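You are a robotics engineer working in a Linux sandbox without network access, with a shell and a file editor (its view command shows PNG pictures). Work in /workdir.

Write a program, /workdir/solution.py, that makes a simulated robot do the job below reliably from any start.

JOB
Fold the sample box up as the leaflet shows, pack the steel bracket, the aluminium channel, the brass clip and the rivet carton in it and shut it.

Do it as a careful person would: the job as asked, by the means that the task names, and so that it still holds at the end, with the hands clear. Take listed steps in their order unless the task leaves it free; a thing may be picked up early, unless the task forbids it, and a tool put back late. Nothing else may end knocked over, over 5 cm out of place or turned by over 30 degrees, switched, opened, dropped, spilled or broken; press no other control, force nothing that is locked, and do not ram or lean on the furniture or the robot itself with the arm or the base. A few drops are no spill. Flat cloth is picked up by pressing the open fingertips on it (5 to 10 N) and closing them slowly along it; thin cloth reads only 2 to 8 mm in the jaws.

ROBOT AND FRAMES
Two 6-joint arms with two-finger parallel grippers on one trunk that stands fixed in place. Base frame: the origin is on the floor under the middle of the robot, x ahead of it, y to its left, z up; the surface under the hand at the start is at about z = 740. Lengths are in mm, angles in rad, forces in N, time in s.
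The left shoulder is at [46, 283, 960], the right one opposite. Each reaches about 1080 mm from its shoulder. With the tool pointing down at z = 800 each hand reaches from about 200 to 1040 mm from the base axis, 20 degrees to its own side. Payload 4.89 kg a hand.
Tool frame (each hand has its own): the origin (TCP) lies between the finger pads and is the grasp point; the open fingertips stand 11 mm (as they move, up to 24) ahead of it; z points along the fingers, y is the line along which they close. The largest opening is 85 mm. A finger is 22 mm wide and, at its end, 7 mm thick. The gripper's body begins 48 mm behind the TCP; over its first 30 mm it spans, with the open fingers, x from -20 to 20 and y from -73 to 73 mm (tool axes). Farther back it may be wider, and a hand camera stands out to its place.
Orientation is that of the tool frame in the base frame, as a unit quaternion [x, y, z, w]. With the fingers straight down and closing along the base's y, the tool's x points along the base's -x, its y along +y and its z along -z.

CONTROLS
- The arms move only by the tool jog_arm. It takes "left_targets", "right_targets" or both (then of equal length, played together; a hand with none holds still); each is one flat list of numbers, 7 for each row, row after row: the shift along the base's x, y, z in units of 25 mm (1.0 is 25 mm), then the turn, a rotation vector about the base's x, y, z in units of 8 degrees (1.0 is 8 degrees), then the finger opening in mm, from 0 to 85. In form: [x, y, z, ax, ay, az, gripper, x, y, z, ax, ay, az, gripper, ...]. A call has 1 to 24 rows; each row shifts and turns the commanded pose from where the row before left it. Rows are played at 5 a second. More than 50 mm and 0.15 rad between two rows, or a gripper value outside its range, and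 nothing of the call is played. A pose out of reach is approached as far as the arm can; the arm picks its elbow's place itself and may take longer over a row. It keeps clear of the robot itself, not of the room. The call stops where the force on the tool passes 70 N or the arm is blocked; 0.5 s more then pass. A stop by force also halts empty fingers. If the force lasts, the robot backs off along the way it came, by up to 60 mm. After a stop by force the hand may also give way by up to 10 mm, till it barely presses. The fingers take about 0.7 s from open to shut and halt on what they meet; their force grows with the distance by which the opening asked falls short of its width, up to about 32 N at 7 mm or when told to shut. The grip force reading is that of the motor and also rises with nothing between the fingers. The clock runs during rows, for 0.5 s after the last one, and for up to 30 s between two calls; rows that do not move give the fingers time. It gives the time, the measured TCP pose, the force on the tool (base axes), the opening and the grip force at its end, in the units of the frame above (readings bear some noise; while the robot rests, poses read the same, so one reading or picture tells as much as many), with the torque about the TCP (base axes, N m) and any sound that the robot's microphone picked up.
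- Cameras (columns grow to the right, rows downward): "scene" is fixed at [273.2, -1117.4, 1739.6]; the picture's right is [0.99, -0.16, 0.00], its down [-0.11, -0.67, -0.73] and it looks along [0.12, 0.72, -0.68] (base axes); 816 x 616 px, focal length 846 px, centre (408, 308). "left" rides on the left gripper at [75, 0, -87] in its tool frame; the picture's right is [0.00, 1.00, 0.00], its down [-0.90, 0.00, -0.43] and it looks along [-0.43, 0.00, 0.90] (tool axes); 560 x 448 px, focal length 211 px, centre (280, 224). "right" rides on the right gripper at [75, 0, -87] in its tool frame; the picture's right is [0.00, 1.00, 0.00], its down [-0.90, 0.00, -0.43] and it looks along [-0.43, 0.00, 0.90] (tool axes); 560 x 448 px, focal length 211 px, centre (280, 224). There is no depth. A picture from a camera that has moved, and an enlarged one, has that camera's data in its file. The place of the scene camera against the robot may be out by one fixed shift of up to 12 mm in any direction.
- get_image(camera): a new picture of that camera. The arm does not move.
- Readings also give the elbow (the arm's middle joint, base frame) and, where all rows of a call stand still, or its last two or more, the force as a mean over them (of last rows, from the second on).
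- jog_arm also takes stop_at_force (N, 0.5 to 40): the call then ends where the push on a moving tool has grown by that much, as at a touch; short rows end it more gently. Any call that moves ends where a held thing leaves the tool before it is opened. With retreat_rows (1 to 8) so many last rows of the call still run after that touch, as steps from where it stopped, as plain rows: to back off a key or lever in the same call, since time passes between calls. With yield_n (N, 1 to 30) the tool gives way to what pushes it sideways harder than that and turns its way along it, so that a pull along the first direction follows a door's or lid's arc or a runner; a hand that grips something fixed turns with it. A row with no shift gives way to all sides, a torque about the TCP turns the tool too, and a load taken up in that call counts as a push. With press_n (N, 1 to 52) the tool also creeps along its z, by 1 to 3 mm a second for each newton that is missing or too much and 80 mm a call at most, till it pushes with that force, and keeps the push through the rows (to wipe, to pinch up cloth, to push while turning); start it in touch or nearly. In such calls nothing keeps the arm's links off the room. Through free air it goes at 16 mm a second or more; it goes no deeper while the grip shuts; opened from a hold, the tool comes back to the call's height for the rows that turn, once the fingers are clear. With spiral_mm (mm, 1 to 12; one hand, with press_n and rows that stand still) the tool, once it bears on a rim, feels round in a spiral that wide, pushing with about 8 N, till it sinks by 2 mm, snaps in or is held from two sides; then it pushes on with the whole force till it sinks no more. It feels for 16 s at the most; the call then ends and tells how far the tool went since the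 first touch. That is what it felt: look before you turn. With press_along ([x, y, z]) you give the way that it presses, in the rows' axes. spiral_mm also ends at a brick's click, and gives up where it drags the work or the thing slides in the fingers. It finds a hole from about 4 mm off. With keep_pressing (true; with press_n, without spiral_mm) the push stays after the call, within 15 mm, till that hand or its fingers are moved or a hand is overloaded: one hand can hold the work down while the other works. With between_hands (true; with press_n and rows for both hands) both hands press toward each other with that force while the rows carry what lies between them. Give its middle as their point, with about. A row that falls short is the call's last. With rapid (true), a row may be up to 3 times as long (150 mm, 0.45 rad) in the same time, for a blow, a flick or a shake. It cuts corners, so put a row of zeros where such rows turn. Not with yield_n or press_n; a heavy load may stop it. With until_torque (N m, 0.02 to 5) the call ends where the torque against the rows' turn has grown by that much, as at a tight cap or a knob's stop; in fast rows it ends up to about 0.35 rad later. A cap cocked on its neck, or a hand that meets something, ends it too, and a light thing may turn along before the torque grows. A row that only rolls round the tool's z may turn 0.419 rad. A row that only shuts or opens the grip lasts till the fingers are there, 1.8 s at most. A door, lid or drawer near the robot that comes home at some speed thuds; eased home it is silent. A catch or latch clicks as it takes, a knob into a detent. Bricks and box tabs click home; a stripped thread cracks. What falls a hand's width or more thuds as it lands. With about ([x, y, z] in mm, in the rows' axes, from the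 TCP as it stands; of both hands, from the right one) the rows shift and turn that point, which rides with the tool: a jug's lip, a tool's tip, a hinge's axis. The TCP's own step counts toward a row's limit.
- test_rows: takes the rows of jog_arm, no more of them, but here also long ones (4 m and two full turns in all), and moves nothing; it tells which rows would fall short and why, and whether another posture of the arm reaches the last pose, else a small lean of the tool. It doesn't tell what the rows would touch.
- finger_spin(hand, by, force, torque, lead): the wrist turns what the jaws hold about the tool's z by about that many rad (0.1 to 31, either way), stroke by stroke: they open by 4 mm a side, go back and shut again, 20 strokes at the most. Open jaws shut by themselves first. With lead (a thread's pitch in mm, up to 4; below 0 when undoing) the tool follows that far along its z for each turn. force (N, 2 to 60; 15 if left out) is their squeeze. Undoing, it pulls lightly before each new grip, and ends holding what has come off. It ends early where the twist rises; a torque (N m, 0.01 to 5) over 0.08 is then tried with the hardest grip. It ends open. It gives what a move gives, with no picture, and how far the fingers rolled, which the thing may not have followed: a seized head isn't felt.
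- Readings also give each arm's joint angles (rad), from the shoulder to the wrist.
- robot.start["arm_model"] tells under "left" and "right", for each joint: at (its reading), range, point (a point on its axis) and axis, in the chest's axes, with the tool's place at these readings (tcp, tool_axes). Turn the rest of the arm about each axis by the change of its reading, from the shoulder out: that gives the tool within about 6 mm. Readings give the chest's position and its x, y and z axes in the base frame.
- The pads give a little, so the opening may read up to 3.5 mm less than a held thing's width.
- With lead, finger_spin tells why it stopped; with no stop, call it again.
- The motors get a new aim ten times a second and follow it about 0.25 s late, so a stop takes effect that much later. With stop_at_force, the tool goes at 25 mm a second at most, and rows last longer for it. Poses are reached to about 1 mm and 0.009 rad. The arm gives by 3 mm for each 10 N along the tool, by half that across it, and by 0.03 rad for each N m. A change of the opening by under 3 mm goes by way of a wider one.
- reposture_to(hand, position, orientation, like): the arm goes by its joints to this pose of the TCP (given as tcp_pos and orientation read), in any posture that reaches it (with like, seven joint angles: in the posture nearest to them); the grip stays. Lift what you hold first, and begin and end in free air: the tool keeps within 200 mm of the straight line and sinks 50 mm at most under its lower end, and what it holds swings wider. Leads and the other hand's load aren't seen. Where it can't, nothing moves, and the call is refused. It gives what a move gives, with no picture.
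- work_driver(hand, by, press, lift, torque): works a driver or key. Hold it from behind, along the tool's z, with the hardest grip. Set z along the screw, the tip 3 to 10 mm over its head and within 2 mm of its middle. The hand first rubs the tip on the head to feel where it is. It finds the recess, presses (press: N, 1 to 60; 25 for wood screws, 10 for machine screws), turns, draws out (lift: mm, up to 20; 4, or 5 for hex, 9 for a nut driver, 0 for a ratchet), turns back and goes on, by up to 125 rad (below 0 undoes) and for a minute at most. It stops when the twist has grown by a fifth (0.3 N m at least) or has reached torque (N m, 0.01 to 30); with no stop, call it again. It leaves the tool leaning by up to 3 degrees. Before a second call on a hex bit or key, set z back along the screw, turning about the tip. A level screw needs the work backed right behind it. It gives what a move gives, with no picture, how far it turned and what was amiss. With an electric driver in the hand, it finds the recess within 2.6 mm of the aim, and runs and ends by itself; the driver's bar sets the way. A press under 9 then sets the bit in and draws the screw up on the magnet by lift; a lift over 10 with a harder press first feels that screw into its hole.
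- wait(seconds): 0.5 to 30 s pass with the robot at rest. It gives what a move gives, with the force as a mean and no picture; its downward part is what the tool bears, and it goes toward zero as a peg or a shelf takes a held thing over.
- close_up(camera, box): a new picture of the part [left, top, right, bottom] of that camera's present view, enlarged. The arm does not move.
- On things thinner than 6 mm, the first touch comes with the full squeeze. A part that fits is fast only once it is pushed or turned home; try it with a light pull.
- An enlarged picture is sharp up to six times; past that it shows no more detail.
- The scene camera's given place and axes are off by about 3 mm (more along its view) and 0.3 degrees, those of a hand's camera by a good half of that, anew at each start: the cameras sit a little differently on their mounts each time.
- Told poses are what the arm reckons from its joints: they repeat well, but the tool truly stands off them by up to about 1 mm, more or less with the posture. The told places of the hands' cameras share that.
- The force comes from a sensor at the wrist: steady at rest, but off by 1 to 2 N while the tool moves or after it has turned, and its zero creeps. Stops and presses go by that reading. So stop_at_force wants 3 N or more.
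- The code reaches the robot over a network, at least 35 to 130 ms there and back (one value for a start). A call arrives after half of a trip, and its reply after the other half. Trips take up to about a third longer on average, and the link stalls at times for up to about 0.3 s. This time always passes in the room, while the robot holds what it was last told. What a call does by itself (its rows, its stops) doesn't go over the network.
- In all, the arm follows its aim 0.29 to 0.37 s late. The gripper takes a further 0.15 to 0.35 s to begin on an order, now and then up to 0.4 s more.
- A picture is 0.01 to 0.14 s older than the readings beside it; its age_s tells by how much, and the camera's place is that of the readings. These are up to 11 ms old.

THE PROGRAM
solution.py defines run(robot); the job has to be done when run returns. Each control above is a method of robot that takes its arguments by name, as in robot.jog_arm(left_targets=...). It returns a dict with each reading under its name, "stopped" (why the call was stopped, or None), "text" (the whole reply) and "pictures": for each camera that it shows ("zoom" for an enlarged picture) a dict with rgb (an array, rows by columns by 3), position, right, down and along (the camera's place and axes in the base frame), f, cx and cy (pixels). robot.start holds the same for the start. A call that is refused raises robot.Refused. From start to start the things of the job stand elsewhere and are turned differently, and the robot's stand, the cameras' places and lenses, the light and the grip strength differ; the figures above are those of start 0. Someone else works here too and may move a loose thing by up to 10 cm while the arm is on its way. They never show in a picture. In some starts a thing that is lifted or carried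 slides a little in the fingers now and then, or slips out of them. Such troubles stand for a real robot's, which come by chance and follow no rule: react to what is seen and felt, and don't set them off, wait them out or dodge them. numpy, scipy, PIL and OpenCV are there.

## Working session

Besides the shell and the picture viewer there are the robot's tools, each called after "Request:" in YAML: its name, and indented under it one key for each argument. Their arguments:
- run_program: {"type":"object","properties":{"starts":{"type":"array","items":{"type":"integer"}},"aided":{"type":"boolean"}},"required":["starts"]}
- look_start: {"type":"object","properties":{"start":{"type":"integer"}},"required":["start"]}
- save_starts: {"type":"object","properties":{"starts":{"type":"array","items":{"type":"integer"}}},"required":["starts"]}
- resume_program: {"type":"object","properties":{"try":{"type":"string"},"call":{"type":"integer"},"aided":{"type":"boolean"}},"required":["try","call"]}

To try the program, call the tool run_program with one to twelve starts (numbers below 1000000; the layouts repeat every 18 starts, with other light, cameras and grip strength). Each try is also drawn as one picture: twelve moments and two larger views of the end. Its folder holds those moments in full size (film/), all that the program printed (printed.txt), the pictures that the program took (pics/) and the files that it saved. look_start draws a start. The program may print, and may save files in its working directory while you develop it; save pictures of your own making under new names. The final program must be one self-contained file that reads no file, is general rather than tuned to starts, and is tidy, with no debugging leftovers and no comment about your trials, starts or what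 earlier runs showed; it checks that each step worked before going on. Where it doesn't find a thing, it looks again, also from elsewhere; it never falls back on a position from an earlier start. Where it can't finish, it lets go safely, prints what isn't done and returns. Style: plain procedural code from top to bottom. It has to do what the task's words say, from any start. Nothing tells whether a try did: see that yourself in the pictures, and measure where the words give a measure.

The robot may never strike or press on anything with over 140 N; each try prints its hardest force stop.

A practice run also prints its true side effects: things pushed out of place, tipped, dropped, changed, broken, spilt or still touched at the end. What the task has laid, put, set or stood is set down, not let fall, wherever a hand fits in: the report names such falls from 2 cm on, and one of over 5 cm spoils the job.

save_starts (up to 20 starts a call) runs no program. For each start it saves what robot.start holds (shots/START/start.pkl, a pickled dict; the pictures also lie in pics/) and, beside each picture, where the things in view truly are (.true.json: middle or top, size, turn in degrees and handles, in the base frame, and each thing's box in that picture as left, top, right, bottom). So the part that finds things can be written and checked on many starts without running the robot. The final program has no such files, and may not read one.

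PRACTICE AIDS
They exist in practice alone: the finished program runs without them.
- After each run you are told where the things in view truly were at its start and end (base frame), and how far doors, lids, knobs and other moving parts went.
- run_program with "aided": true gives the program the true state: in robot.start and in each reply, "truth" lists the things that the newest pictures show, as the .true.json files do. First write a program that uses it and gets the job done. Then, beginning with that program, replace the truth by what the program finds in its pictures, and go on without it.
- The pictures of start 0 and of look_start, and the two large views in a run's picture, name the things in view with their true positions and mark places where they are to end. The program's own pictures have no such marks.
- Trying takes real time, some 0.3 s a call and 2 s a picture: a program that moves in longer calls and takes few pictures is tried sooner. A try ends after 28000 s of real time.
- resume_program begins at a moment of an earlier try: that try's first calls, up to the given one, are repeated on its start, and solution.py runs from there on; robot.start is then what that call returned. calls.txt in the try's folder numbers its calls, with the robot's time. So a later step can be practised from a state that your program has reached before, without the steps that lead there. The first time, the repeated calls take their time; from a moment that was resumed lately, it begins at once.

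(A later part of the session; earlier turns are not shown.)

Request:
run_program:
  starts: [109,145,146,155,161,159]

```text
start 109: the program ran to its end; ended at 777 s after 395 calls; force stops 0; side effects: none; picture: runs/062_start109/film.png
truly, at the start (base frame, mm): sample box middle [351.0, -284.0, 741.0], turned 174.0 degrees; steel bracket middle [305.0, -54.0, 749.0], turned -7.0 degrees; sample box inside top [351.0, -286.0, 743.0], turned 174.0 degrees; aluminium channel middle [389.0, 143.0, 749.0], turned 31.0 degrees; brass clip middle [547.0, 145.0, 749.0], turned -164.0 degrees; rivet carton middle [320.0, 29.0, 749.0], turned -79.0 degrees; box leaflet middle [668.0, -340.0, 873.0], turned -82.0 degrees; sample box left side middle [456.0, -295.0, 741.0], turned to 0.0 degrees (shut 90.0, open 0.0); sample box left back ear middle [444.0, -405.0, 741.0], turned to 0.0 degrees (shut 90.0, open 0.0); sample box left front ear middle [468.0, -184.0, 741.0], turned to -0.0 degrees (shut 90.0, open 0.0); sample box left lid wing middle [423.0, -513.0, 741.0], turned to 0.0 degrees (shut 90.0, open 0.0); sample box back wall middle [339.0, -394.0, 741.0], turned to -0.0 degrees (shut 90.0, open 0.0); sample box front wall middle [363.0, -174.0, 741.0], turned to -0.0 degrees (shut 90.0, open 0.0); sample box wall top middle [366.0, -147.0, 741.0], turned to -0.0 degrees (shut 90.0, open 0.0); sample box inner wall middle [368.0, -120.0, 741.0], turned to 0.0 degrees (shut 90.0, open 0.0); sample box lid middle [328.0, -499.0, 741.0], turned to 0.0 degrees (shut 90.0, open 0.0)
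truly, at the end (base frame, mm): sample box inside top [417.0, -286.0, 743.0], turned -168.0 degrees; sample box wall top middle [399.0, -202.0, 789.0], turned to 90.6 degrees (shut 90.0, open 0.0); sample box lid flap middle [401.0, -210.0, 769.0], turned to 86.7 degrees (shut 90.0, open 0.0); sample box front wall middle [399.0, -199.0, 766.0], turned to 89.4 degrees (shut 90.0, open 0.0); sample box inner wall middle [400.0, -206.0, 766.0], turned to 88.6 degrees (shut 90.0, open 0.0); sample box lid middle [418.0, -291.0, 789.0], turned to 92.9 degrees (shut 90.0, open 0.0); sample box left side middle [496.0, -267.0, 766.0], turned to 91.3 degrees (shut 90.0, open 0.0); sample box back wall middle [435.0, -370.0, 766.0], turned to 87.4 degrees (shut 90.0, open 0.0); sample box right lid wing middle [343.0, -304.0, 770.0], turned to 94.3 degrees (shut 90.0, open 0.0); sample box right side middle [337.0, -301.0, 766.0], turned to 91.6 degrees (shut 90.0, open 0.0); box leaflet middle [668.0, -340.0, 873.0], turned -82.0 degrees
truly, parts that move: sample box left side turns from 90 (shut) to 0 (open) degrees: 0 at the start, 0 to 157.9 on the way, 91.3 at the end; sample box left back ear turns from 90 (shut) to 0 (open) degrees: 0 at the start, -69.3 to 170.2 on the way, 89.5 at the end; sample box left front ear turns from 90 (shut) to 0 (open) degrees: -0 at the start, -69.3 to 165 on the way, 89.6 at the end; sample box left lid wing turns from 90 (shut) to 0 (open) degrees: 0 at the start, 0 to 168.6 on the way, 94.2 at the end; sample box back wall turns from 90 (shut) to 0 (open) degrees: -0 at the start, -0.2 to 90.7 on the way, 87.4 at the end; sample box front wall turns from 90 (shut) to 0 (open) degrees: -0 at the start, -0 to 90.6 on the way, 89.4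 at the end; sample box wall top turns from 90 (shut) to 0 (open) degrees: -0 at the start, -0 to 97.8 on the way, 90.6 at the end; sample box inner wall turns from 90 (shut) to 0 (open) degrees: 0 at the start, 0 to 110.1 on the way, 88.6 at the end
The box is folded, packed and shut.

start 145: the program ran to its end; ended at 752 s after 384 calls; force stops 0; side effects: none; picture: runs/062_start145/film.png
truly, at the start (base frame, mm): sample box middle [351.0, -284.0, 741.0], turned 174.0 degrees; steel bracket middle [305.0, -54.0, 749.0], turned -7.0 degrees; sample box inside top [351.0, -286.0, 743.0], turned 174.0 degrees; aluminium channel middle [389.0, 143.0, 749.0], turned 31.0 degrees; brass clip middle [547.0, 145.0, 749.0], turned -164.0 degrees; rivet carton middle [320.0, 29.0, 749.0], turned -79.0 degrees; box leaflet middle [668.0, -340.0, 873.0], turned -82.0 degrees; sample box left side middle [456.0, -295.0, 741.0], turned to 0.0 degrees (shut 90.0, open 0.0); sample box left back ear middle [444.0, -405.0, 741.0], turned to 0.0 degrees (shut 90.0, open 0.0); sample box left front ear middle [468.0, -184.0, 741.0], turned to -0.0 degrees (shut 90.0, open 0.0); sample box left lid wing middle [423.0, -513.0, 741.0], turned to 0.0 degrees (shut 90.0, open 0.0); sample box back wall middle [339.0, -394.0, 741.0], turned to -0.0 degrees (shut 90.0, open 0.0); sample box front wall middle [363.0, -174.0, 741.0], turned to -0.0 degrees (shut 90.0, open 0.0); sample box lid middle [328.0, -499.0, 741.0], turned to 0.0 degrees (shut 90.0, open 0.0); sample box wall top middle [366.0, -147.0, 741.0], turned to -0.0 degrees (shut 90.0, open 0.0); sample box inner wall middle [368.0, -120.0, 741.0], turned to 0.0 degrees (shut 90.0,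 open 0.0)
truly, at the end (base frame, mm): sample box inside top [415.0, -292.0, 743.0], turned -168.0 degrees; sample box wall top middle [397.0, -208.0, 789.0], turned to 91.1 degrees (shut 90.0, open 0.0); sample box lid flap middle [399.0, -217.0, 770.0], turned to 87.1 degrees (shut 90.0, open 0.0); sample box front wall middle [397.0, -205.0, 766.0], turned to 89.4 degrees (shut 90.0, open 0.0); sample box inner wall middle [398.0, -212.0, 766.0], turned to 88.1 degrees (shut 90.0, open 0.0); sample box lid middle [416.0, -297.0, 790.0], turned to 92.4 degrees (shut 90.0, open 0.0); sample box left lid wing middle [489.0, -279.0, 771.0], turned to 94.1 degrees (shut 90.0, open 0.0); sample box left side middle [494.0, -274.0, 766.0], turned to 91.1 degrees (shut 90.0, open 0.0); sample box back wall middle [432.0, -376.0, 766.0], turned to 87.4 degrees (shut 90.0, open 0.0); sample box right lid wing middle [341.0, -309.0, 771.0], turned to 93.6 degrees (shut 90.0, open 0.0); sample box right side middle [335.0, -307.0, 766.0], turned to 91.4 degrees (shut 90.0, open 0.0); box leaflet middle [668.0, -340.0, 873.0], turned -82.0 degrees; sample box right back ear middle [378.0, -383.0, 765.0], turned to 89.9 degrees (shut 90.0, open 0.0)
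truly, parts that move: sample box left side turns from 90 (shut) to 0 (open) degrees: 0 at the start, 0 to 157.9 on the way, 91.1 at the end; sample box left back ear turns from 90 (shut) to 0 (open) degrees: 0 at the start, -69.1 to 171.4 on the way, 89.5 at the end; sample box left front ear turns from 90 (shut) to 0 (open) degrees: -0 at the start, -69.1 to 166.1 on the way, 89.6 at the end; sample box left lid wing turns from 90 (shut) to 0 (open) degrees: 0 at the start, 0 to 168.5 on the way, 94.1 at the end; sample box back wall turns from 90 (shut) to 0 (open) degrees: -0 at the start, -0.2 to 90.8 on the way, 87.4 at the end; sample box front wall turns from 90 (shut) to 0 (open) degrees: -0 at the start, -0 to 90.6 on the way, 89.4 at the end; sample box lid turns from 90 (shut) to 0 (open) degrees: 0 at the start, -0.4 to 92.4 on the way, 92.4 at the end; sample box wall top turns from 90 (shut) to 0 (open) degrees: -0 at the start, -0 to 97.7 on the way, 91.1 at the end
The box is folded, packed and shut.

start 146: the program ran to its end; ended at 752 s after 382 calls; force stops 0; side effects: none; picture: runs/062_start146/film.png
truly, at the start (base frame, mm): sample box middle [388.0, -233.0, 741.0], turned -163.0 degrees; steel bracket middle [427.0, 33.0, 749.0], turned 150.0 degrees; sample box inside top [389.0, -235.0, 743.0], turned -163.0 degrees; aluminium channel middle [402.0, 171.0, 749.0], turned -152.0 degrees; brass clip middle [503.0, 170.0, 749.0], turned 44.0 degrees; rivet carton middle [296.0, 48.0, 749.0], turned -14.0 degrees; box leaflet middle [701.0, -221.0, 873.0], turned -74.0 degrees; sample box left lid wing middle [543.0, -416.0, 741.0], turned to 0.0 degrees (shut 90.0, open 0.0); sample box left back ear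 middle [521.0, -308.0, 741.0], turned to 0.0 degrees (shut 90.0, open 0.0); sample box lid middle [451.0, -440.0, 741.0], turned to 0.0 degrees (shut 90.0, open 0.0); sample box left side middle [490.0, -203.0, 741.0], turned to 0.0 degrees (shut 90.0, open 0.0); sample box back wall middle [420.0, -339.0, 741.0], turned to -0.0 degrees (shut 90.0, open 0.0); sample box lid flap middle [480.0, -537.0, 741.0], turned to 0.0 degrees (shut 90.0, open 0.0)
truly, at the end (base frame, mm): sample box inside top [473.0, -242.0, 743.0], turned -175.0 degrees; sample box wall top middle [465.0, -157.0, 789.0], turned to 92.0 degrees (shut 90.0, open 0.0); sample box lid flap middle [466.0, -165.0, 770.0], turned to 87.1 degrees (shut 90.0, open 0.0); sample box front wall middle [465.0, -154.0, 766.0], turned to 89.4 degrees (shut 90.0, open 0.0); sample box inner wall middle [466.0, -161.0, 766.0], turned to 87.2 degrees (shut 90.0, open 0.0); sample box lid middle [474.0, -247.0, 790.0], turned to 92.5 degrees (shut 90.0, open 0.0); sample box left lid wing middle [549.0, -237.0, 771.0], turned to 95.0 degrees (shut 90.0, open 0.0); sample box left side middle [554.0, -233.0, 766.0], turned to 91.1 degrees (shut 90.0, open 0.0); sample box back wall middle [481.0, -328.0, 766.0], turned to 87.4 degrees (shut 90.0, open 0.0); box leaflet middle [701.0, -221.0, 873.0], turned -74.0 degrees; sample box right lid wing middle [398.0, -251.0, 771.0], turned to 94.0 degrees (shut 90.0, open 0.0); sample box right side middle [392.0, -248.0, 766.0], turned to 90.7 degrees (shut 90.0, open 0.0)
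truly, parts that move: sample box left lid wing turns from 90 (shut) to 0 (open) degrees: 0 at the start, 0 to 170.3 on the way, 95 at the end; sample box left back ear turns from 90 (shut) to 0 (open) degrees: 0 at the start, -68.7 to 170.7 on the way, 89.5 at the end; sample box lid turns from 90 (shut) to 0 (open) degrees: 0 at the start, -0.4 to 92.5 on the way, 92.5 at the end; sample box left side turns from 90 (shut) to 0 (open) degrees: 0 at the start, 0 to 157.8 on the way, 91.1 at the end; sample box back wall turns from 90 (shut) to 0 (open) degrees: -0 at the start, -0.2 to 90.7 on the way, 87.4 at the end; sample box lid flap turns from 90 (shut) to 0 (open) degrees: 0 at the start, 0 to 108.8 on the way, 87.1 at the end; sample box left front ear turns from 90 (shut) to 0 (open) degrees: -0 at the start, -68.8 to 164.9 on the way, 89.6 at the end; sample box inner wall turns from 90 (shut) to 0 (open) degrees: 0 at the start, 0 to 111 on the way, 87.2 at the end
The box is folded, packed and shut.

start 155: the program ran to its end; ended at 408 s after 205 calls; force stops 0; side effects: none; picture: runs/062_start155/film.png
truly, at the start (base frame, mm): sample box middle [360.0, -126.0, 741.0], turned 179.0 degrees; steel bracket middle [235.0, 87.0, 749.0], turned 15.0 degrees; sample box inside top [360.0, -127.0, 743.0], turned 179.0 degrees; aluminium channel middle [300.0, 259.0, 749.0], turned 23.0 degrees; brass clip middle [338.0, 188.0, 749.0], turned -140.0 degrees; rivet carton middle [420.0, 226.0, 749.0], turned 143.0 degrees; box leaflet middle [717.0, -172.0, 873.0], turned -103.0 degrees; sample box left side middle [466.0, -128.0, 741.0], turned to 0.0 degrees (shut 90.0, open 0.0); sample box left front ear middle [468.0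, -16.0, 741.0], turned to -0.0 degrees (shut 90.0, open 0.0); sample box left back ear middle [463.0, -239.0, 741.0], turned to 0.0 degrees (shut 90.0, open 0.0); sample box front wall middle [363.0, -15.0, 741.0], turned to -0.0 degrees (shut 90.0, open 0.0); sample box wall top middle [364.0, 12.0, 741.0], turned to -0.0 degrees (shut 90.0, open 0.0); sample box inner wall middle [364.0, 39.0, 741.0], turned to 0.0 degrees (shut 90.0, open 0.0); sample box back wall middle [357.0, -236.0, 741.0], turned to -0.0 degrees (shut 90.0, open 0.0); sample box left lid wing middle [450.0, -348.0, 741.0], turned to 0.0 degrees (shut 90.0, open 0.0)
truly, at the end (base frame, mm): sample box middle [425.0, -166.0, 741.0], turned 171.0 degrees; steel bracket middle [235.0, 87.0, 749.0], turned 15.0 degrees; sample box inside top [425.0, -168.0, 743.0], turned 171.0 degrees; aluminium channel middle [300.0, 259.0, 749.0], turned 23.0 degrees; brass clip middle [338.0, 188.0, 749.0], turned -140.0 degrees; rivet carton middle [420.0, 226.0, 749.0], turned 143.0 degrees; sample box left front ear middle [491.0, -94.0, 767.0], turned to 94.0 degrees (shut 90.0, open 0.0); sample box inner wall middle [451.0, -4.0, 753.0], turned to -1.1 degrees (shut 90.0, open 0.0); sample box wall top middle [447.0, -30.0, 749.0], turned to -1.3 degrees (shut 90.0, open 0.0); sample box right front ear middle [385.0, -77.0, 767.0], turned to 93.1 degrees (shut 90.0, open 0.0); sample box front wall middle [442.0, -57.0, 745.0], turned to 8.9 degrees (shut 90.0, open 0.0); sample box lid middle [392.0, -380.0, 742.0], turned to -0.1 degrees (shut 90.0, open 0.0); sample box left lid wing middle [486.0, -398.0, 742.0], turned to 0.3 degrees (shut 90.0, open 0.0); sample box lid flap middle [377.0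, -477.0, 752.0], turned to 31.0 degrees (shut 90.0, open 0.0); sample box left side middle [507.0, -179.0, 766.0], turned to 87.8 degrees (shut 90.0, open 0.0); sample box left back ear middle [507.0, -285.0, 765.0], turned to -36.4 degrees (shut 90.0, open 0.0)
truly, parts that move: sample box left side turns from 90 (shut) to 0 (open) degrees: 0 at the start, 0 to 157.5 on the way, 87.8 at the end; sample box left front ear turns from 90 (shut) to 0 (open) degrees: -0 at the start, -67.9 to 168.5 on the way, 94 at the end; sample box left back ear turns from 90 (shut) to 0 (open) degrees: 0 at the start, -67.9 to 0.1 on the way, -36.4 at the end; sample box front wall turns from 90 (shut) to 0 (open) degrees: -0 at the start, -0 to 28.8 on the way, 8.9 at the end; sample box wall top turns from 90 (shut) to 0 (open) degrees: -0 at the start, -1.6 to 9.8 on the way, -1.3 at the end; sample box inner wall turns from 90 (shut) to 0 (open) degrees: 0 at the start, -1.2 to 8.6 on the way, -1.1 at the end; sample box back wall turns from 90 (shut) to 0 (open) degrees: -0 at the start, -0.1 to 0.3 on the way, 0.1 at the end; sample box left lid wing turns from 90 (shut) to 0 (open) degrees: 0 at the start, 0 to 0.4 on the way, 0.3 at the end
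Could not fold and lock the front wall yet.
Could not fold and lock the front wall yet.
Could not fold and lock the front wall yet.
Could not fold and lock the front wall yet.
Could not fold and lock the front wall yet.
Stopped: could not fold and lock the front wall. Not done: fold and lock the front wall, fold in the far back ear, fold in the near back ear, fold up the back wall, fold in the far wing, fold in the near wing, fold in the flap, pack the steel bracket, pack the aluminium channel, pack the brass clip, pack the rivet carton, check the contents, shut the box

start 161: the program ran to its end; ended at 662 s after 324 calls; force stops 0; side effects: none; picture: runs/062_start161/film.png
truly, at the start (base frame, mm): sample box middle [482.0, -190.0, 741.0], turned -179.0 degrees; steel bracket middle [505.0, 73.0, 749.0], turned -89.0 degrees; sample box inside top [482.0, -192.0, 743.0], turned -179.0 degrees; aluminium channel middle [327.0, 33.0, 749.0], turned 9.0 degrees; brass clip middle [500.0, 164.0, 749.0], turned -98.0 degrees; rivet carton middle [412.0, 135.0, 749.0], turned 113.0 degrees; sample box left back ear middle [589.0, -299.0, 741.0], turned to 0.0 degrees (shut 90.0, open 0.0); sample box left lid wing middle [581.0, -408.0, 741.0], turned to 0.0 degrees (shut 90.0, open 0.0); sample box left side middle [588.0, -189.0, 741.0], turned to 0.0 degrees (shut 90.0, open 0.0); sample box back wall middle [483.0, -301.0, 741.0], turned to -0.0 degrees (shut 90.0, open 0.0); sample box lid middle [485.0, -406.0, 741.0], turned to 0.0 degrees (shut 90.0, open 0.0); sample box left front ear middle [586.0, -76.0, 741.0], turned to -0.0 degrees (shut 90.0, open 0.0); sample box inner wall middle [480.0, -25.0, 741.0], turned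 to 0.0 degrees (shut 90.0, open 0.0); box leaflet middle [837.0, -92.0, 873.0], turned -89.0 degrees; sample box wall top middle [480.0, -52.0, 741.0], turned to -0.0 degrees (shut 90.0, open 0.0); sample box lid flap middle [486.0, -507.0, 741.0], turned to 0.0 degrees (shut 90.0, open 0.0)
truly, at the end (base frame, mm): sample box middle [445.0, -265.0, 741.0], turned -168.0 degrees; steel bracket middle [505.0, 73.0, 749.0], turned -89.0 degrees; sample box inside top [445.0, -266.0, 743.0], turned -168.0 degrees; aluminium channel middle [327.0, 33.0, 749.0], turned 9.0 degrees; brass clip middle [500.0, 164.0, 749.0], turned -98.0 degrees; rivet carton middle [412.0, 135.0, 749.0], turned 113.0 degrees; sample box left front ear middle [480.0, -174.0, 767.0], turned to 93.0 degrees (shut 90.0, open 0.0); sample box right front ear middle [376.0, -195.0, 766.0], turned to 91.7 degrees (shut 90.0, open 0.0); sample box wall top middle [416.0, -130.0, 746.0], turned to -0.5 degrees (shut 90.0, open 0.0); sample box inner wall middle [411.0, -103.0, 748.0], turned to -0.2 degrees (shut 90.0, open 0.0); sample box front wall middle [422.0, -156.0, 744.0], turned to 5.2 degrees (shut 90.0, open 0.0); sample box lid middle [489.0, -476.0, 742.0], turned to -0.1 degrees (shut 90.0, open 0.0); sample box left lid wing middle [583.0, -460.0, 742.0], turned to 0.1 degrees (shut 90.0, open 0.0); sample box lid flap middle [509.0, -572.0, 752.0], turned to 32.0 degrees (shut 90.0, open 0.0); sample box left side middle [525.0, -248.0, 766.0], turned to 87.6 degrees (shut 90.0, open 0.0); sample box left back ear middle [563.0, -347.0, 765.0], turned to -37.2 degrees (shut 90.0, open 0.0)
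truly, parts that move: sample box left back ear turns from 90 (shut) to 0 (open) degrees: 0 at the start, -68.7 to 0 on the way, -37.2 at the end; sample box left lid wing turns from 90 (shut) to 0 (open) degrees: 0 at the start, 0 to 0.2 on the way, 0.1 at the end; sample box left side turns from 90 (shut) to 0 (open) degrees: 0 at the start, 0 to 157.8 on the way, 87.6 at the end; sample box back wall turns from 90 (shut) to 0 (open) degrees: -0 at the start, -0.1 to 0.3 on the way, 0.1 at the end; sample box lid turns from 90 (shut) to 0 (open) degrees: 0 at the start, -0.2 to 0.1 on the way, -0.1 at the end; sample box left front ear turns from 90 (shut) to 0 (open) degrees: -0 at the start, -68.7 to 165.4 on the way, 93 at the end; sample box inner wall turns from 90 (shut) to 0 (open) degrees: 0 at the start, -0.3 to 8.4 on the way, -0.2 at the end; sample box wall top turns from 90 (shut) to 0 (open) degrees: -0 at the start, -0.6 to 9.6 on the way, -0.5 at the end
Could not fold and lock the front wall yet.
Could not fold and lock the front wall yet.
Could not fold and lock the front wall yet.
Could not fold and lock the front wall yet.
Could not fold and lock the front wall yet.
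Stopped: could not fold and lock the front wall. Not done: fold and lock the front wall, fold in the far back ear, fold in the near back ear, fold up the back wall, fold in the far wing, fold in the near wing, fold in the flap, pack the steel bracket, pack the aluminium channel, pack the brass clip, pack the rivet carton, check the contents, shut the box

start 159: the program ran to its end; ended at 687 s after 345 calls; force stops 0; side effects: none; picture: runs/062_start159/film.png
truly, at the start (base frame, mm): sample box middle [503.0, -185.0, 741.0], turned -164.0 degrees; steel bracket middle [425.0, 100.0, 749.0], turned 90.0 degrees; sample box inside top [503.0, -187.0, 743.0], turned -164.0 degrees; aluminium channel middle [413.0, 22.0, 749.0], turned -140.0 degrees; brass clip middle [574.0, 23.0, 749.0], turned 57.0 degrees; rivet carton middle [550.0, 116.0, 749.0], turned -169.0 degrees; sample box left lid wing middle [654.0, -371.0, 741.0], turned to 0.0 degrees (shut 90.0, open 0.0); sample box lid middle [561.0, -393.0, 741.0], turned to 0.0 degrees (shut 90.0, open 0.0); sample box lid flap middle [589.0, -491.0, 741.0], turned to 0.0 degrees (shut 90.0, open 0.0); sample box left back ear middle [634.0, -263.0, 741.0], turned to 0.0 degrees (shut 90.0, open 0.0); sample box back wall middle [533.0, -292.0, 741.0], turned to -0.0 degrees (shut 90.0, open 0.0); sample box right lid wing middle [470.0, -422.0, 741.0], turned to 0.0 degrees (shut 90.0, open 0.0); sample box left front ear middle [574.0, -48.0, 741.0], turned to -0.0 degrees (shut 90.0, open 0.0); sample box inner wall middle [458.0, -26.0, 741.0], turned to 0.0 degrees (shut 90.0, open 0.0); sample box right back ear middle [431.0, -320.0, 741.0], turned to 0.0 degrees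 (shut 90.0, open 0.0); sample box wall top middle [466.0, -52.0, 741.0], turned to -0.0 degrees (shut 90.0, open 0.0)
truly, at the end (base frame, mm): sample box inside top [543.0, -193.0, 743.0], turned -177.0 degrees; sample box wall top middle [539.0, -108.0, 790.0], turned to 90.3 degrees (shut 90.0, open 0.0); sample box lid flap middle [539.0, -116.0, 771.0], turned to 87.2 degrees (shut 90.0, open 0.0); sample box front wall middle [539.0, -104.0, 766.0], turned to 89.4 degrees (shut 90.0, open 0.0); sample box inner wall middle [539.0, -111.0, 766.0], turned to 88.8 degrees (shut 90.0, open 0.0); sample box lid middle [543.0, -198.0, 790.0], turned to 92.4 degrees (shut 90.0, open 0.0); sample box left lid wing middle [619.0, -191.0, 771.0], turned to 93.4 degrees (shut 90.0, open 0.0); sample box left side middle [624.0, -187.0, 766.0], turned to 90.8 degrees (shut 90.0, open 0.0); sample box back wall middle [547.0, -279.0, 766.0], turned to 87.4 degrees (shut 90.0, open 0.0); sample box right lid wing middle [467.0, -198.0, 771.0], turned to 94.3 degrees (shut 90.0, open 0.0); sample box right side middle [462.0, -195.0, 766.0], turned to 90.7 degrees (shut 90.0, open 0.0); box leaflet middle [884.0, -150.0, 873.0], turned -103.0 degrees
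truly, parts that move: sample box left lid wing turns from 90 (shut) to 0 (open) degrees: 0 at the start, 0 to 167 on the way, 93.4 at the end; sample box lid turns from 90 (shut) to 0 (open) degrees: 0 at the start, -0.2 to 92.4 on the way, 92.4 at the end; sample box lid flap turns from 90 (shut) to 0 (open) degrees: 0 at the start, 0 to 109.4 on the way, 87.2 at the end; sample box left back ear turns from 90 (shut) to 0 (open) degrees: 0 at the start, -61.4 to 171 on the way, 89.7 at the end; sample box back wall turns from 90 (shut) to 0 (open) degrees: -0 at the start, -0.2 to 90.7 on the way, 87.4 at the end; sample box right lid wing turns from 90 (shut) to 0 (open) degrees: 0 at the start, -0.1 to 168.6 on the way, 94.3 at the end; sample box left front ear turns from 90 (shut) to 0 (open) degrees: -0 at the start, -61.4 to 166.7 on the way, 89.6 at the end; sample box inner wall turns from 90 (shut) to 0 (open) degrees: 0 at the start, 0 to 111 on the way, 88.8 at the end
The box is folded, packed and shut.
```

```bash
cd /workdir && printf "import sys; sys.path.insert(0,'/workdir')\nfrom dev import *\nM.ATTEMPTS=2\n_co=M.carry_out\ndef _c(s):\n    if 'back ear' in s[0].title: raise M.GiveUp('dev end')\n    _co(s)\nM.carry_out=_c\nM.print=log\n" > solution.py; grep -h -E "roll_front" runs/055_start5[03]/log.txt | grep -v pic | sed 's/<roll_front.*fold_front:[0-9]*//' | cut -c1-100
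```

```text
102 t190 pin:548<pry:568 l(-0.1,204.3,115.0) e(-0.1,0.3,0.5) F(-3.1,-2.5,0.3) g0.0 r(-0.6,-39.8,112.
105 t192 pin:551<pry:568 r(-0.2,-40.1,4.8) e(-0.2,-0.1,-0.2) F(-3.3,-0.2,6.0) g0.0
106 t194 pin:552<pry:568 l(0.0,203.9,8.3) e(-0.0,0.0,1.3) F(-3.2,-2.6,0.6) g0.0
107 t196 pry:569 l(-0.3,204.0,0.5) e(-0.3,0.1,4.5) F(1.2,0.1,0.6) g0.0
108 t198 pry:572 l(-0.1,200.7,1.4) e(-0.2,-0.2,-0.1) F(0.5,0.2,-0.1) g0.0 r(-0.1,-40.2,4.0) e(-0.2,-
109 t199 pry:579 l(0.5,196.4,1.6) e(0.4,4.0,-0.2) F(0.6,13.0,0.3) g0.0
110 t201 pry:594 l(0.3,196.4,0.3) e(0.2,-0.3,1.3) F(0.1,0.8,3.7) g0.0
111 t202 pry:595 l(0.5,196.2,0.5) e(0.5,3.8,-0.3) F(0.0,14.1,2.0) g0.0
112 t204 pry:596 l(0.2,194.6,14.9) e(0.2,3.1,-1.0) F(0.3,11.0,-0.1) g0.0
113 t206 pry:598 l(0.2,197.7,5.8) e(0.1,-0.2,0.4) F(0.3,-0.0,0.2) g0.0
114 t208 pry:594 l(0.1,196.3,0.2) e(0.1,-0.5,1.2) F(-0.2,0.9,2.7) g0.0
115 t209 pry:595 l(0.1,195.8,0.5) e(0.1,3.5,-0.3) F(0.4,10.0,1.6) g0.0
116 t212 pry:596 l(-0.5,174.7,60.1) e(-0.6,0.1,0.1) F(1.2,1.4,-0.9) g0.0
117 t214 roll_front:688<fold_front:697 l(-0.3,115.4,97.2) e(-0.4,0.1,1.3) F(0.2,2.0,2.0) g0.0
118 t216 roll_front:689<fold_front:697 l(0.2,60.8,55.9) e(0.1,-0.9,1.9) F(-0.1,-1.0,3.3) g0.0
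119 t219 roll_front:690<fold_front:697 l(1.1,65.2,58.1) e(0.9,-0.7,2.1) F(4.0,3.4,2.0) g0.0 r(0.0,-3
120 t221 roll_front:691<fold_front:697 r(-0.1,-0.1,3.7) e(-0.2,-0.3,9.6) F(-8.0,0.3,34.5) g0.0
121 t222 roll_front:692<fold_front:697 l(0.6,71.6,46.0) e(0.5,-0.3,2.7) F(2.9,3.2,2.9) g36.0
71 t141 pin:548<pry:568 l(-1.7,203.0,115.5) e(-1.7,-1.0,1.0) F(0.6,1.8,2.3) g0.0 r(0.4,-40.2,113.7) 
74 t143 pin:551<pry:568 r(0.6,-40.1,5.4) e(0.6,-0.1,0.4) F(2.4,2.5,2.6) g0.0
75 t144 pin:552<pry:568 l(-2.0,203.0,8.0) e(-2.0,-1.0,1.0) F(0.6,1.4,2.1) g0.0
76 t147 pry:569 l(-1.7,203.1,0.0) e(-1.7,-0.9,4.0) F(-0.3,0.0,0.6) g0.0
77 t149 pry:572 l(-0.6,200.9,1.6) e(-0.7,-0.1,0.6) F(-0.2,0.0,-0.4) g0.0 r(0.9,-39.9,3.9) e(0.9,-0.1
78 t150 pry:579 l(-0.5,195.0,1.4) e(-0.6,2.8,0.2) F(-0.5,7.8,-1.0) g0.0
79 t152 pry:594 l(-1.0,195.1,0.0) e(-1.1,-0.2,1.5) F(-0.3,0.0,1.0) g0.0
80 t153 pry:595 l(-0.9,194.9,0.1) e(-0.9,2.8,-0.1) F(-0.8,8.6,0.9) g0.0
81 t155 pry:596 l(-0.7,193.4,14.6) e(-0.7,2.2,-0.7) F(-0.0,5.3,-1.5) g0.0
82 t158 pry:598 l(-0.9,196.4,5.0) e(-0.9,0.0,0.2) F(-1.5,0.0,-0.4) g0.0
83 t159 pry:594 l(-0.7,195.2,0.1) e(-0.6,-0.0,1.6) F(0.0,1.2,2.6) g0.0
84 t161 pry:595 l(-1.0,194.6,0.3) e(-1.0,2.4,0.1) F(-0.3,8.1,-0.1) g0.0
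85 t164 pry:596 l(-1.4,174.7,59.9) e(-1.4,0.4,0.5) F(-0.3,2.7,-0.6) g0.0
86 t165 roll_front:688<fold_front:697 l(-0.7,114.1,97.0) e(-0.7,0.2,1.1) F(-1.5,0.4,-0.7) g0.0
87 t167 roll_front:689<fold_front:697 l(-1.3,60.3,55.0) e(-1.3,0.0,1.0) F(-0.8,-0.3,1.0) g0.0
88 t171 roll_front:690<fold_front:697 l(-0.6,66.1,57.0) e(-0.6,-0.0,1.0) F(-0.7,-0.6,-1.1) g0.0 r(0.
89 t172 roll_front:691<fold_front:697 r(0.5,-0.1,3.8) e(0.5,-0.3,9.6) F(-4.3,2.7,34.4) g0.0
90 t174 roll_front:692<fold_front:697 l(-0.7,72.3,45.2) e(-0.7,0.2,1.9) F(-1.3,-1.2,-1.4) g35.8
100 t200 roll_front:678<fold_front:697 l(-0.6,136.3,122.3) e(-0.5,0.1,0.9) F(-0.3,-2.9,-1.9) g35.8 r
101 t202 roll_front:679<fold_front:697 l(-0.4,136.5,34.5) e(-0.3,0.3,1.0) F(-1.9,-2.9,-1.4) g35.8 r(
102 t207 roll_front:680<fold_front:697 l(-0.3,71.3,38.2) e(-0.3,0.3,-0.1) F(-0.9,-1.0,-2.0) g35.8
165 t332 roll_front:678<fold_front:697 l(-0.2,135.9,122.2) e(-0.2,-0.3,0.8) F(-2.1,-3.0,-1.6) g36.5 
166 t334 roll_front:679<fold_front:697 l(-1.5,136.3,33.9) e(-1.6,0.1,0.5) F(-1.6,-2.3,-1.7) g36.5 r(
167 t338 roll_front:680<fold_front:697 l(-0.7,70.2,38.2) e(-0.8,-0.7,-0.1) F(-0.9,-1.2,-0.9) g36.5
213 t439 roll_front:678<fold_front:697 l(-1.9,136.5,121.8) e(-1.9,0.4,0.3) F(-1.3,-3.5,-1.2) g35.8 r
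214 t441 roll_front:679<fold_front:697 l(-2.2,136.3,33.3) e(-2.2,0.2,-0.2) F(-1.4,-3.9,-1.9) g35.8 r
215 t446 roll_front:680<fold_front:697 l(-2.2,71.6,37.4) e(-2.3,0.6,-0.9) F(0.1,-1.1,-1.9) g35.8
261 t543 roll_front:678<fold_front:697 l(-1.3,136.0,121.3) e(-1.4,-0.1,-0.2) F(-2.0,-3.5,-1.9) g35.8
262 t545 roll_front:679<fold_front:697 l(-2.0,135.8,33.6) e(-2.0,-0.3,-0.0) F(-0.7,-2.9,-1.3) g35.8 
263 t550 roll_front:680<fold_front:697 l(-2.0,71.5,38.2) e(-2.1,0.5,-0.1) F(-0.9,-1.7,-2.1) g35.8
```

Request:
run_program:
  starts: [161,155]
  aided: true

```text
start 161: the program ran to its end; ended at 351 s after 180 calls; force stops 0; side effects: none; picture: runs/063_start161/film.png
truly, at the start (base frame, mm): sample box middle [482.0, -190.0, 741.0], turned -179.0 degrees; steel bracket middle [505.0, 73.0, 749.0], turned -89.0 degrees; sample box inside top [482.0, -192.0, 743.0], turned -179.0 degrees; aluminium channel middle [327.0, 33.0, 749.0], turned 9.0 degrees; brass clip middle [500.0, 164.0, 749.0], turned -98.0 degrees; rivet carton middle [412.0, 135.0, 749.0], turned 113.0 degrees; sample box left back ear middle [589.0, -299.0, 741.0], turned to 0.0 degrees (shut 90.0, open 0.0); sample box left lid wing middle [581.0, -408.0, 741.0], turned to 0.0 degrees (shut 90.0, open 0.0); sample box left side middle [588.0, -189.0, 741.0], turned to 0.0 degrees (shut 90.0, open 0.0); sample box back wall middle [483.0, -301.0, 741.0], turned to -0.0 degrees (shut 90.0, open 0.0); sample box lid middle [485.0, -406.0, 741.0], turned to 0.0 degrees (shut 90.0, open 0.0); sample box left front ear middle [586.0, -76.0, 741.0], turned to -0.0 degrees (shut 90.0, open 0.0); sample box inner wall middle [480.0, -25.0, 741.0], turned to 0.0 degrees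 (shut 90.0, open 0.0); box leaflet middle [837.0, -92.0, 873.0], turned -89.0 degrees; sample box wall top middle [480.0, -52.0, 741.0], turned to -0.0 degrees (shut 90.0, open 0.0); sample box lid flap middle [486.0, -507.0, 741.0], turned to 0.0 degrees (shut 90.0, open 0.0)
truly, at the end (base frame, mm): sample box middle [479.0, -236.0, 741.0], turned -175.0 degrees; steel bracket middle [505.0, 73.0, 749.0], turned -89.0 degrees; sample box inside top [479.0, -237.0, 743.0], turned -175.0 degrees; aluminium channel middle [327.0, 33.0, 749.0], turned 9.0 degrees; brass clip middle [500.0, 164.0, 749.0], turned -98.0 degrees; rivet carton middle [412.0, 135.0, 749.0], turned 113.0 degrees; sample box left front ear middle [524.0, -150.0, 767.0], turned to 93.7 degrees (shut 90.0, open 0.0); sample box right front ear middle [418.0, -159.0, 767.0], turned to 92.1 degrees (shut 90.0, open 0.0); sample box wall top middle [466.0, -99.0, 748.0], turned to -0.9 degrees (shut 90.0, open 0.0); sample box inner wall middle [463.0, -72.0, 751.0], turned to -0.5 degrees (shut 90.0, open 0.0); sample box front wall middle [468.0, -126.0, 745.0], turned to 7.4 degrees (shut 90.0, open 0.0); sample box lid middle [499.0, -451.0, 742.0], turned to -0.1 degrees (shut 90.0, open 0.0); sample box left lid wing middle [595.0, -445.0, 742.0], turned to 0.1 degrees (shut 90.0, open 0.0); sample box lid flap middle [509.0, -549.0, 751.0], turned to 30.4 degrees (shut 90.0, open 0.0); sample box left side middle [561.0, -228.0, 766.0], turned to 87.7 degrees (shut 90.0, open 0.0); sample box left back ear middle [587.0, -331.0, 765.0], turned to -36.8 degrees (shut 90.0, open 0.0)
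truly, parts that move: sample box left back ear turns from 90 (shut) to 0 (open) degrees: 0 at the start, -68.2 to 0 on the way, -36.8 at the end; sample box left lid wing turns from 90 (shut) to 0 (open) degrees: 0 at the start, 0 to 0.1 on the way, 0.1 at the end; sample box left side turns from 90 (shut) to 0 (open) degrees: 0 at the start, 0 to 157.6 on the way, 87.7 at the end; sample box back wall turns from 90 (shut) to 0 (open) degrees: -0 at the start, -0.1 to 0.2 on the way, 0.1 at the end; sample box lid turns from 90 (shut) to 0 (open) degrees: 0 at the start, -0.2 to 0.1 on the way, -0.1 at the end; sample box left front ear turns from 90 (shut) to 0 (open) degrees: -0 at the start, -68.3 to 165.8 on the way, 93.7 at the end; sample box inner wall turns from 90 (shut) to 0 (open) degrees: 0 at the start, -0.6 to 8.4 on the way, -0.5 at the end; sample box wall top turns from 90 (shut) to 0 (open) degrees: -0 at the start, -0.9 to 9.6 on the way, -0.9 at the end

start 155: the program ran to its end; ended at 354 s after 188 calls; force stops 0; side effects: none; picture: runs/063_start155/film.png
truly, at the start (base frame, mm): sample box middle [360.0, -126.0, 741.0], turned 179.0 degrees; steel bracket middle [235.0, 87.0, 749.0], turned 15.0 degrees; sample box inside top [360.0, -127.0, 743.0], turned 179.0 degrees; aluminium channel middle [300.0, 259.0, 749.0], turned 23.0 degrees; brass clip middle [338.0, 188.0, 749.0], turned -140.0 degrees; rivet carton middle [420.0, 226.0, 749.0], turned 143.0 degrees; box leaflet middle [717.0, -172.0, 873.0], turned -103.0 degrees; sample box left side middle [466.0, -128.0, 741.0], turned to 0.0 degrees (shut 90.0, open 0.0); sample box left front ear middle [468.0, -16.0, 741.0], turned to -0.0 degrees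 (shut 90.0, open 0.0); sample box left back ear middle [463.0, -239.0, 741.0], turned to 0.0 degrees (shut 90.0, open 0.0); sample box front wall middle [363.0, -15.0, 741.0], turned to -0.0 degrees (shut 90.0, open 0.0); sample box wall top middle [364.0, 12.0, 741.0], turned to -0.0 degrees (shut 90.0, open 0.0); sample box inner wall middle [364.0, 39.0, 741.0], turned to 0.0 degrees (shut 90.0, open 0.0); sample box back wall middle [357.0, -236.0, 741.0], turned to -0.0 degrees (shut 90.0, open 0.0); sample box left lid wing middle [450.0, -348.0, 741.0], turned to 0.0 degrees (shut 90.0, open 0.0)
truly, at the end (base frame, mm): sample box middle [423.0, -168.0, 741.0], turned 171.0 degrees; steel bracket middle [235.0, 87.0, 749.0], turned 15.0 degrees; sample box inside top [423.0, -170.0, 743.0], turned 171.0 degrees; aluminium channel middle [300.0, 259.0, 749.0], turned 23.0 degrees; brass clip middle [338.0, 188.0, 749.0], turned -140.0 degrees; rivet carton middle [420.0, 226.0, 749.0], turned 143.0 degrees; sample box left front ear middle [488.0, -95.0, 767.0], turned to 92.8 degrees (shut 90.0, open 0.0); sample box right front ear middle [383.0, -79.0, 767.0], turned to 92.4 degrees (shut 90.0, open 0.0); sample box wall top middle [444.0, -32.0, 744.0], turned to -0.5 degrees (shut 90.0, open 0.0); sample box front wall middle [440.0, -59.0, 743.0], turned to 3.1 degrees (shut 90.0, open 0.0); sample box inner wall middle [448.0, -5.0, 745.0], turned to -0.2 degrees (shut 90.0, open 0.0); sample box lid middle [391.0, -382.0, 742.0], turned to -0.0 degrees (shut 90.0, open 0.0); sample box left lid wing middle [485.0, -400.0, 742.0], turned to 0.3 degrees (shut 90.0, open 0.0); sample box lid flap middle [376.0, -479.0, 752.0], turned to 31.6 degrees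 (shut 90.0, open 0.0); sample box left side middle [505.0, -181.0, 766.0], turned to 88.0 degrees (shut 90.0, open 0.0); sample box left back ear middle [505.0, -287.0, 765.0], turned to -37.6 degrees (shut 90.0, open 0.0)
truly, parts that move: sample box left side turns from 90 (shut) to 0 (open) degrees: 0 at the start, 0 to 157.8 on the way, 88 at the end; sample box left front ear turns from 90 (shut) to 0 (open) degrees: -0 at the start, -69 to 166.7 on the way, 92.8 at the end; sample box left back ear turns from 90 (shut) to 0 (open) degrees: 0 at the start, -68.9 to 0 on the way, -37.6 at the end; sample box front wall turns from 90 (shut) to 0 (open) degrees: -0 at the start, -0 to 15.3 on the way, 3.1 at the end; sample box wall top turns from 90 (shut) to 0 (open) degrees: -0 at the start, -0.5 to 8.7 on the way, -0.5 at the end; sample box inner wall turns from 90 (shut) to 0 (open) degrees: 0 at the start, -0.2 to 7.5 on the way, -0.2 at the end; sample box back wall turns from 90 (shut) to 0 (open) degrees: -0 at the start, -0.1 to 0.3 on the way, 0.1 at the end; sample box left lid wing turns from 90 (shut) to 0 (open) degrees: 0 at the start, 0 to 0.4 on the way, 0.3 at the end
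```

```bash
cd /workdir && cp main.py solution.py; for s in 161 155; do awk '/STEP.*front wall/{f=1} f' runs/063_start$s/log.txt | grep -v -E " pic |make_room|stand_back|^[0-9]+ t[0-9]+ fold_front" | sed 's/<roll_front.*fold_front:[0-9]*//; s/<fold_front:[0-9]*//' | cut -c1-110; done
```

```text
STEP 81 fold and lock the front wall
82 t157 pin:573<pry:593 l(1.2,205.0,115.2) e(1.3,1.0,0.7) F(1.4,-0.0,1.8) g0.0 r(1.2,-39.2,114.8) e(1.3,0.8,0.
   T  near side=88;
85 t160 pin:576<pry:593 r(0.9,-39.7,5.4) e(1.0,0.3,0.3) F(-0.8,-0.4,5.4) g0.0
86 t161 pin:577<pry:593 l(1.1,205.4,7.5) e(1.2,1.4,0.5) F(1.5,-0.0,1.9) g0.0
87 t163 pry:594 l(0.8,205.6,-0.1) e(0.9,1.6,3.9) F(0.4,-0.2,0.4) g0.0
88 t165 pry:597 l(0.0,200.9,1.1) e(0.1,-0.1,0.2) F(-0.2,0.2,-0.5) g0.0 r(1.1,-39.8,4.7) e(1.0,-0.0,8.5) F(-2.7
89 t167 pry:604 l(-0.2,196.6,1.4) e(-0.3,4.3,0.3) F(0.3,12.9,0.7) g0.0
90 t168 pry:619 l(0.1,197.1,0.2) e(-0.0,0.2,1.8) F(0.6,0.2,2.4) g0.0
91 t170 pry:620 l(0.1,196.4,0.3) e(-0.0,4.2,0.2) F(-0.1,12.3,1.2) g0.0
92 t171 pry:621 l(0.3,194.6,15.5) e(0.1,3.3,0.2) F(0.7,10.3,0.1) g0.0
93 t174 pry:623 l(0.3,198.0,5.3) e(0.1,-0.1,0.6) F(-0.1,-0.2,-0.6) g0.0
94 t175 pry:619 l(-0.4,197.0,0.1) e(-0.5,0.1,1.7) F(-1.6,-1.2,3.2) g0.0
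95 t177 pry:620 l(0.2,195.8,0.2) e(0.1,3.6,0.1) F(1.2,10.8,0.4) g0.0
96 t179 pry:621 l(-0.2,187.0,38.0) e(-0.3,1.4,0.5) F(0.2,3.7,-0.9) g0.0
97 t182 pry:623 l(-0.2,198.4,11.4) e(-0.4,0.3,1.0) F(-0.0,-0.4,-0.7) g0.0
98 t183 pry:619 l(0.2,197.1,0.0) e(0.1,0.2,1.6) F(0.6,-0.1,2.1) g0.0
99 t184 pry:620 l(-0.3,196.0,0.1) e(-0.3,3.8,-0.0) F(-1.6,10.5,1.5) g0.0
100 t187 pry:621 l(-0.0,176.0,60.2) e(-0.1,1.3,0.9) F(-0.7,3.6,0.0) g0.0
101 t189 roll_front:714 l(0.1,115.8,96.9) e(0.1,0.3,1.0) F(0.0,0.4,-0.8) g0.0
102 t191 roll_front:715 l(0.4,61.9,55.3) e(0.3,0.0,1.4) F(-0.2,-0.2,-0.4) g0.0
103 t194 roll_front:716 l(0.3,65.8,56.7) e(0.2,-0.1,0.7) F(-2.1,-0.7,-1.6) g0.0 r(0.3,-39.9,20.0) e(0.2,0.1,-0
104 t196 roll_front:717 r(0.8,0.5,4.6) e(0.8,0.3,10.4) F(-4.4,1.3,32.8) g0.0
105 t197 roll_front:718 l(0.1,71.9,44.6) e(-0.0,0.1,1.3) F(-1.9,-0.4,-1.4) g36.1
   T  front wall=7;
SURVEY 114 box(483,-189,1.3) err(0.1,2.8,0.3) tilt0 front wall:26/7
Could not fold and lock the front wall yet.
PLAN (477.1,-249.2,6.0)
   T  flap=30;
SURVEY 131 box(483,-187,1.4) err(-0.7,2.3,0.4) tilt0 front wall:26/7
SURVEY 143 box(479,-247,5.7) err(-0.8,1.8,0.7) tilt0 front wall:26/7
PLAN (557.2,-237.2,-6.0)
SURVEY 155 box(554,-234,-5.2) err(0.2,2.8,-0.2) tilt0 front wall:26/7
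PLAN (476.2,-234.2,6.0)
SURVEY 167 box(477,-233,5.7) err(-0.7,1.8,0.7) tilt0 front wall:26/7
168 t321 roll_front:704 l(-0.7,135.8,122.6) e(-0.9,-0.3,1.1) F(-2.7,1.0,-3.5) g35.7 r(1.8,-1.2,110.3) e(1.7,-1
169 t323 roll_front:705 l(-1.5,136.2,34.4) e(-1.6,0.1,0.9) F(-2.3,0.7,-3.6) g35.7 r(2.2,-0.9,4.4) e(2.0,-1.2,1
170 t328 roll_front:706 l(-0.1,71.4,38.9) e(-0.2,0.4,0.6) F(-1.9,-0.1,-2.0) g35.7
SURVEY 179 box(478,-234,5.7) err(-0.9,2.3,0.7) tilt0 front wall:26/7
Could not fold and lock the front wall yet.
Stopped: could not fold and lock the front wall. Not done: fold and lock the front wall, fold in the far back 
STEP 130 fold and lock the front wall
131 t240 pin:573<pry:593 l(-0.1,205.1,115.8) e(0.0,1.2,1.3) F(0.3,1.5,-0.2) g0.0 r(-0.4,-39.1,113.3) e(-0.3,0.
   T  near side=88;
134 t242 pin:576<pry:593 r(-0.5,-38.8,5.1) e(-0.4,1.1,0.0) F(-0.9,1.0,5.5) g0.0
135 t244 pin:577<pry:593 l(0.3,204.7,7.7) e(0.3,0.8,0.7) F(0.2,1.4,0.1) g0.0
136 t246 pry:594 l(-0.2,204.9,0.2) e(-0.2,1.0,4.2) F(-0.2,-0.0,0.1) g0.0
137 t247 pry:597 l(-0.3,200.8,1.9) e(-0.3,-0.3,0.7) F(0.2,0.3,-1.1) g0.0 r(-0.5,-38.8,4.3) e(-0.4,0.9,8.0) F(-
138 t249 pry:604 l(-0.4,195.4,1.2) e(-0.4,3.1,-0.2) F(-0.8,10.9,1.1) g0.0
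139 t250 pry:619 l(-0.6,195.1,0.2) e(-0.6,-0.7,1.5) F(-2.0,1.6,2.0) g0.0
140 t252 pry:620 l(-0.2,195.0,0.4) e(-0.2,2.7,-0.0) F(-1.8,10.7,1.0) g0.0
141 t253 pry:621 l(-0.3,193.6,16.2) e(-0.3,2.2,0.7) F(0.3,8.6,-0.6) g0.0
142 t256 pry:623 l(0.2,196.9,5.7) e(0.2,-0.1,0.8) F(-0.8,-0.2,-0.4) g0.0
143 t257 pry:619 l(-0.0,195.7,0.3) e(-0.1,-0.1,1.6) F(-0.7,0.4,3.8) g0.0
144 t259 pry:620 l(-0.4,195.0,0.4) e(-0.4,2.8,-0.0) F(0.6,6.8,0.9) g0.0
145 t261 pry:621 l(-0.3,186.9,38.4) e(-0.3,1.2,0.7) F(0.2,2.9,-1.9) g0.0
146 t263 pry:623 l(0.1,196.9,11.3) e(0.1,-0.1,0.6) F(-0.7,0.2,-0.5) g0.0
147 t265 pry:619 l(-0.5,195.8,0.2) e(-0.5,-0.0,1.5) F(-2.1,0.6,2.6) g0.0
148 t266 pry:620 l(-0.5,195.0,0.8) e(-0.5,2.8,0.4) F(0.9,6.9,-0.6) g0.0
149 t269 pry:621 l(-0.6,174.4,60.7) e(-0.6,-0.1,1.1) F(-0.1,0.4,-1.3) g0.0
150 t270 roll_front:714 l(-0.5,114.3,96.5) e(-0.6,0.0,0.6) F(-0.3,0.5,-0.6) g0.0
151 t272 roll_front:715 l(-0.1,61.2,55.2) e(-0.1,0.3,1.3) F(-0.3,0.4,-0.3) g0.0
152 t276 roll_front:716 l(0.3,66.1,56.9) e(0.3,0.2,0.9) F(-0.7,-2.7,0.7) g0.0 r(0.0,-39.9,19.9) e(0.1,0.0,-0.2
153 t277 roll_front:717 r(-0.4,0.1,4.3) e(-0.3,-0.2,10.1) F(-5.0,-0.5,35.2) g0.0
154 t279 roll_front:718 l(-0.3,72.1,44.7) e(-0.4,0.3,1.4) F(-0.7,-1.8,0.6) g35.9
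   T  front wall=3;
SURVEY 163 box(396,-108,-1.2) err(0.7,3.4,-0.2) tilt0 far front ear:100/93 front wall:24/3
Could not fold and lock the front wall yet.
PLAN (425.7,-167.6,-9.0)
SURVEY 175 box(424,-165,-8.4) err(0.6,3.4,0.6) tilt0 far front ear:100/93 front wall:24/3
176 t324 roll_front:704 l(0.3,135.6,122.5) e(0.3,-0.5,1.0) F(0.7,-4.0,2.0) g36.3 r(-0.2,-0.2,110.3) e(-0.2,-0.
177 t326 roll_front:705 l(-0.2,135.8,34.6) e(-0.2,-0.3,1.1) F(0.2,-3.3,1.3) g36.3 r(0.3,-0.0,4.3) e(0.2,-0.3,1
178 t330 roll_front:706 l(-0.2,71.1,39.0) e(-0.3,0.1,0.7) F(-1.1,-2.4,0.8) g36.3
SURVEY 187 box(424,-165,-8.4) err(0.6,3.4,0.6) tilt0 far front ear:100/93 front wall:23/3
Could not fold and lock the front wall yet.
Stopped: could not fold and lock the front wall. Not done: fold and lock the front wall, fold in the far back 
```

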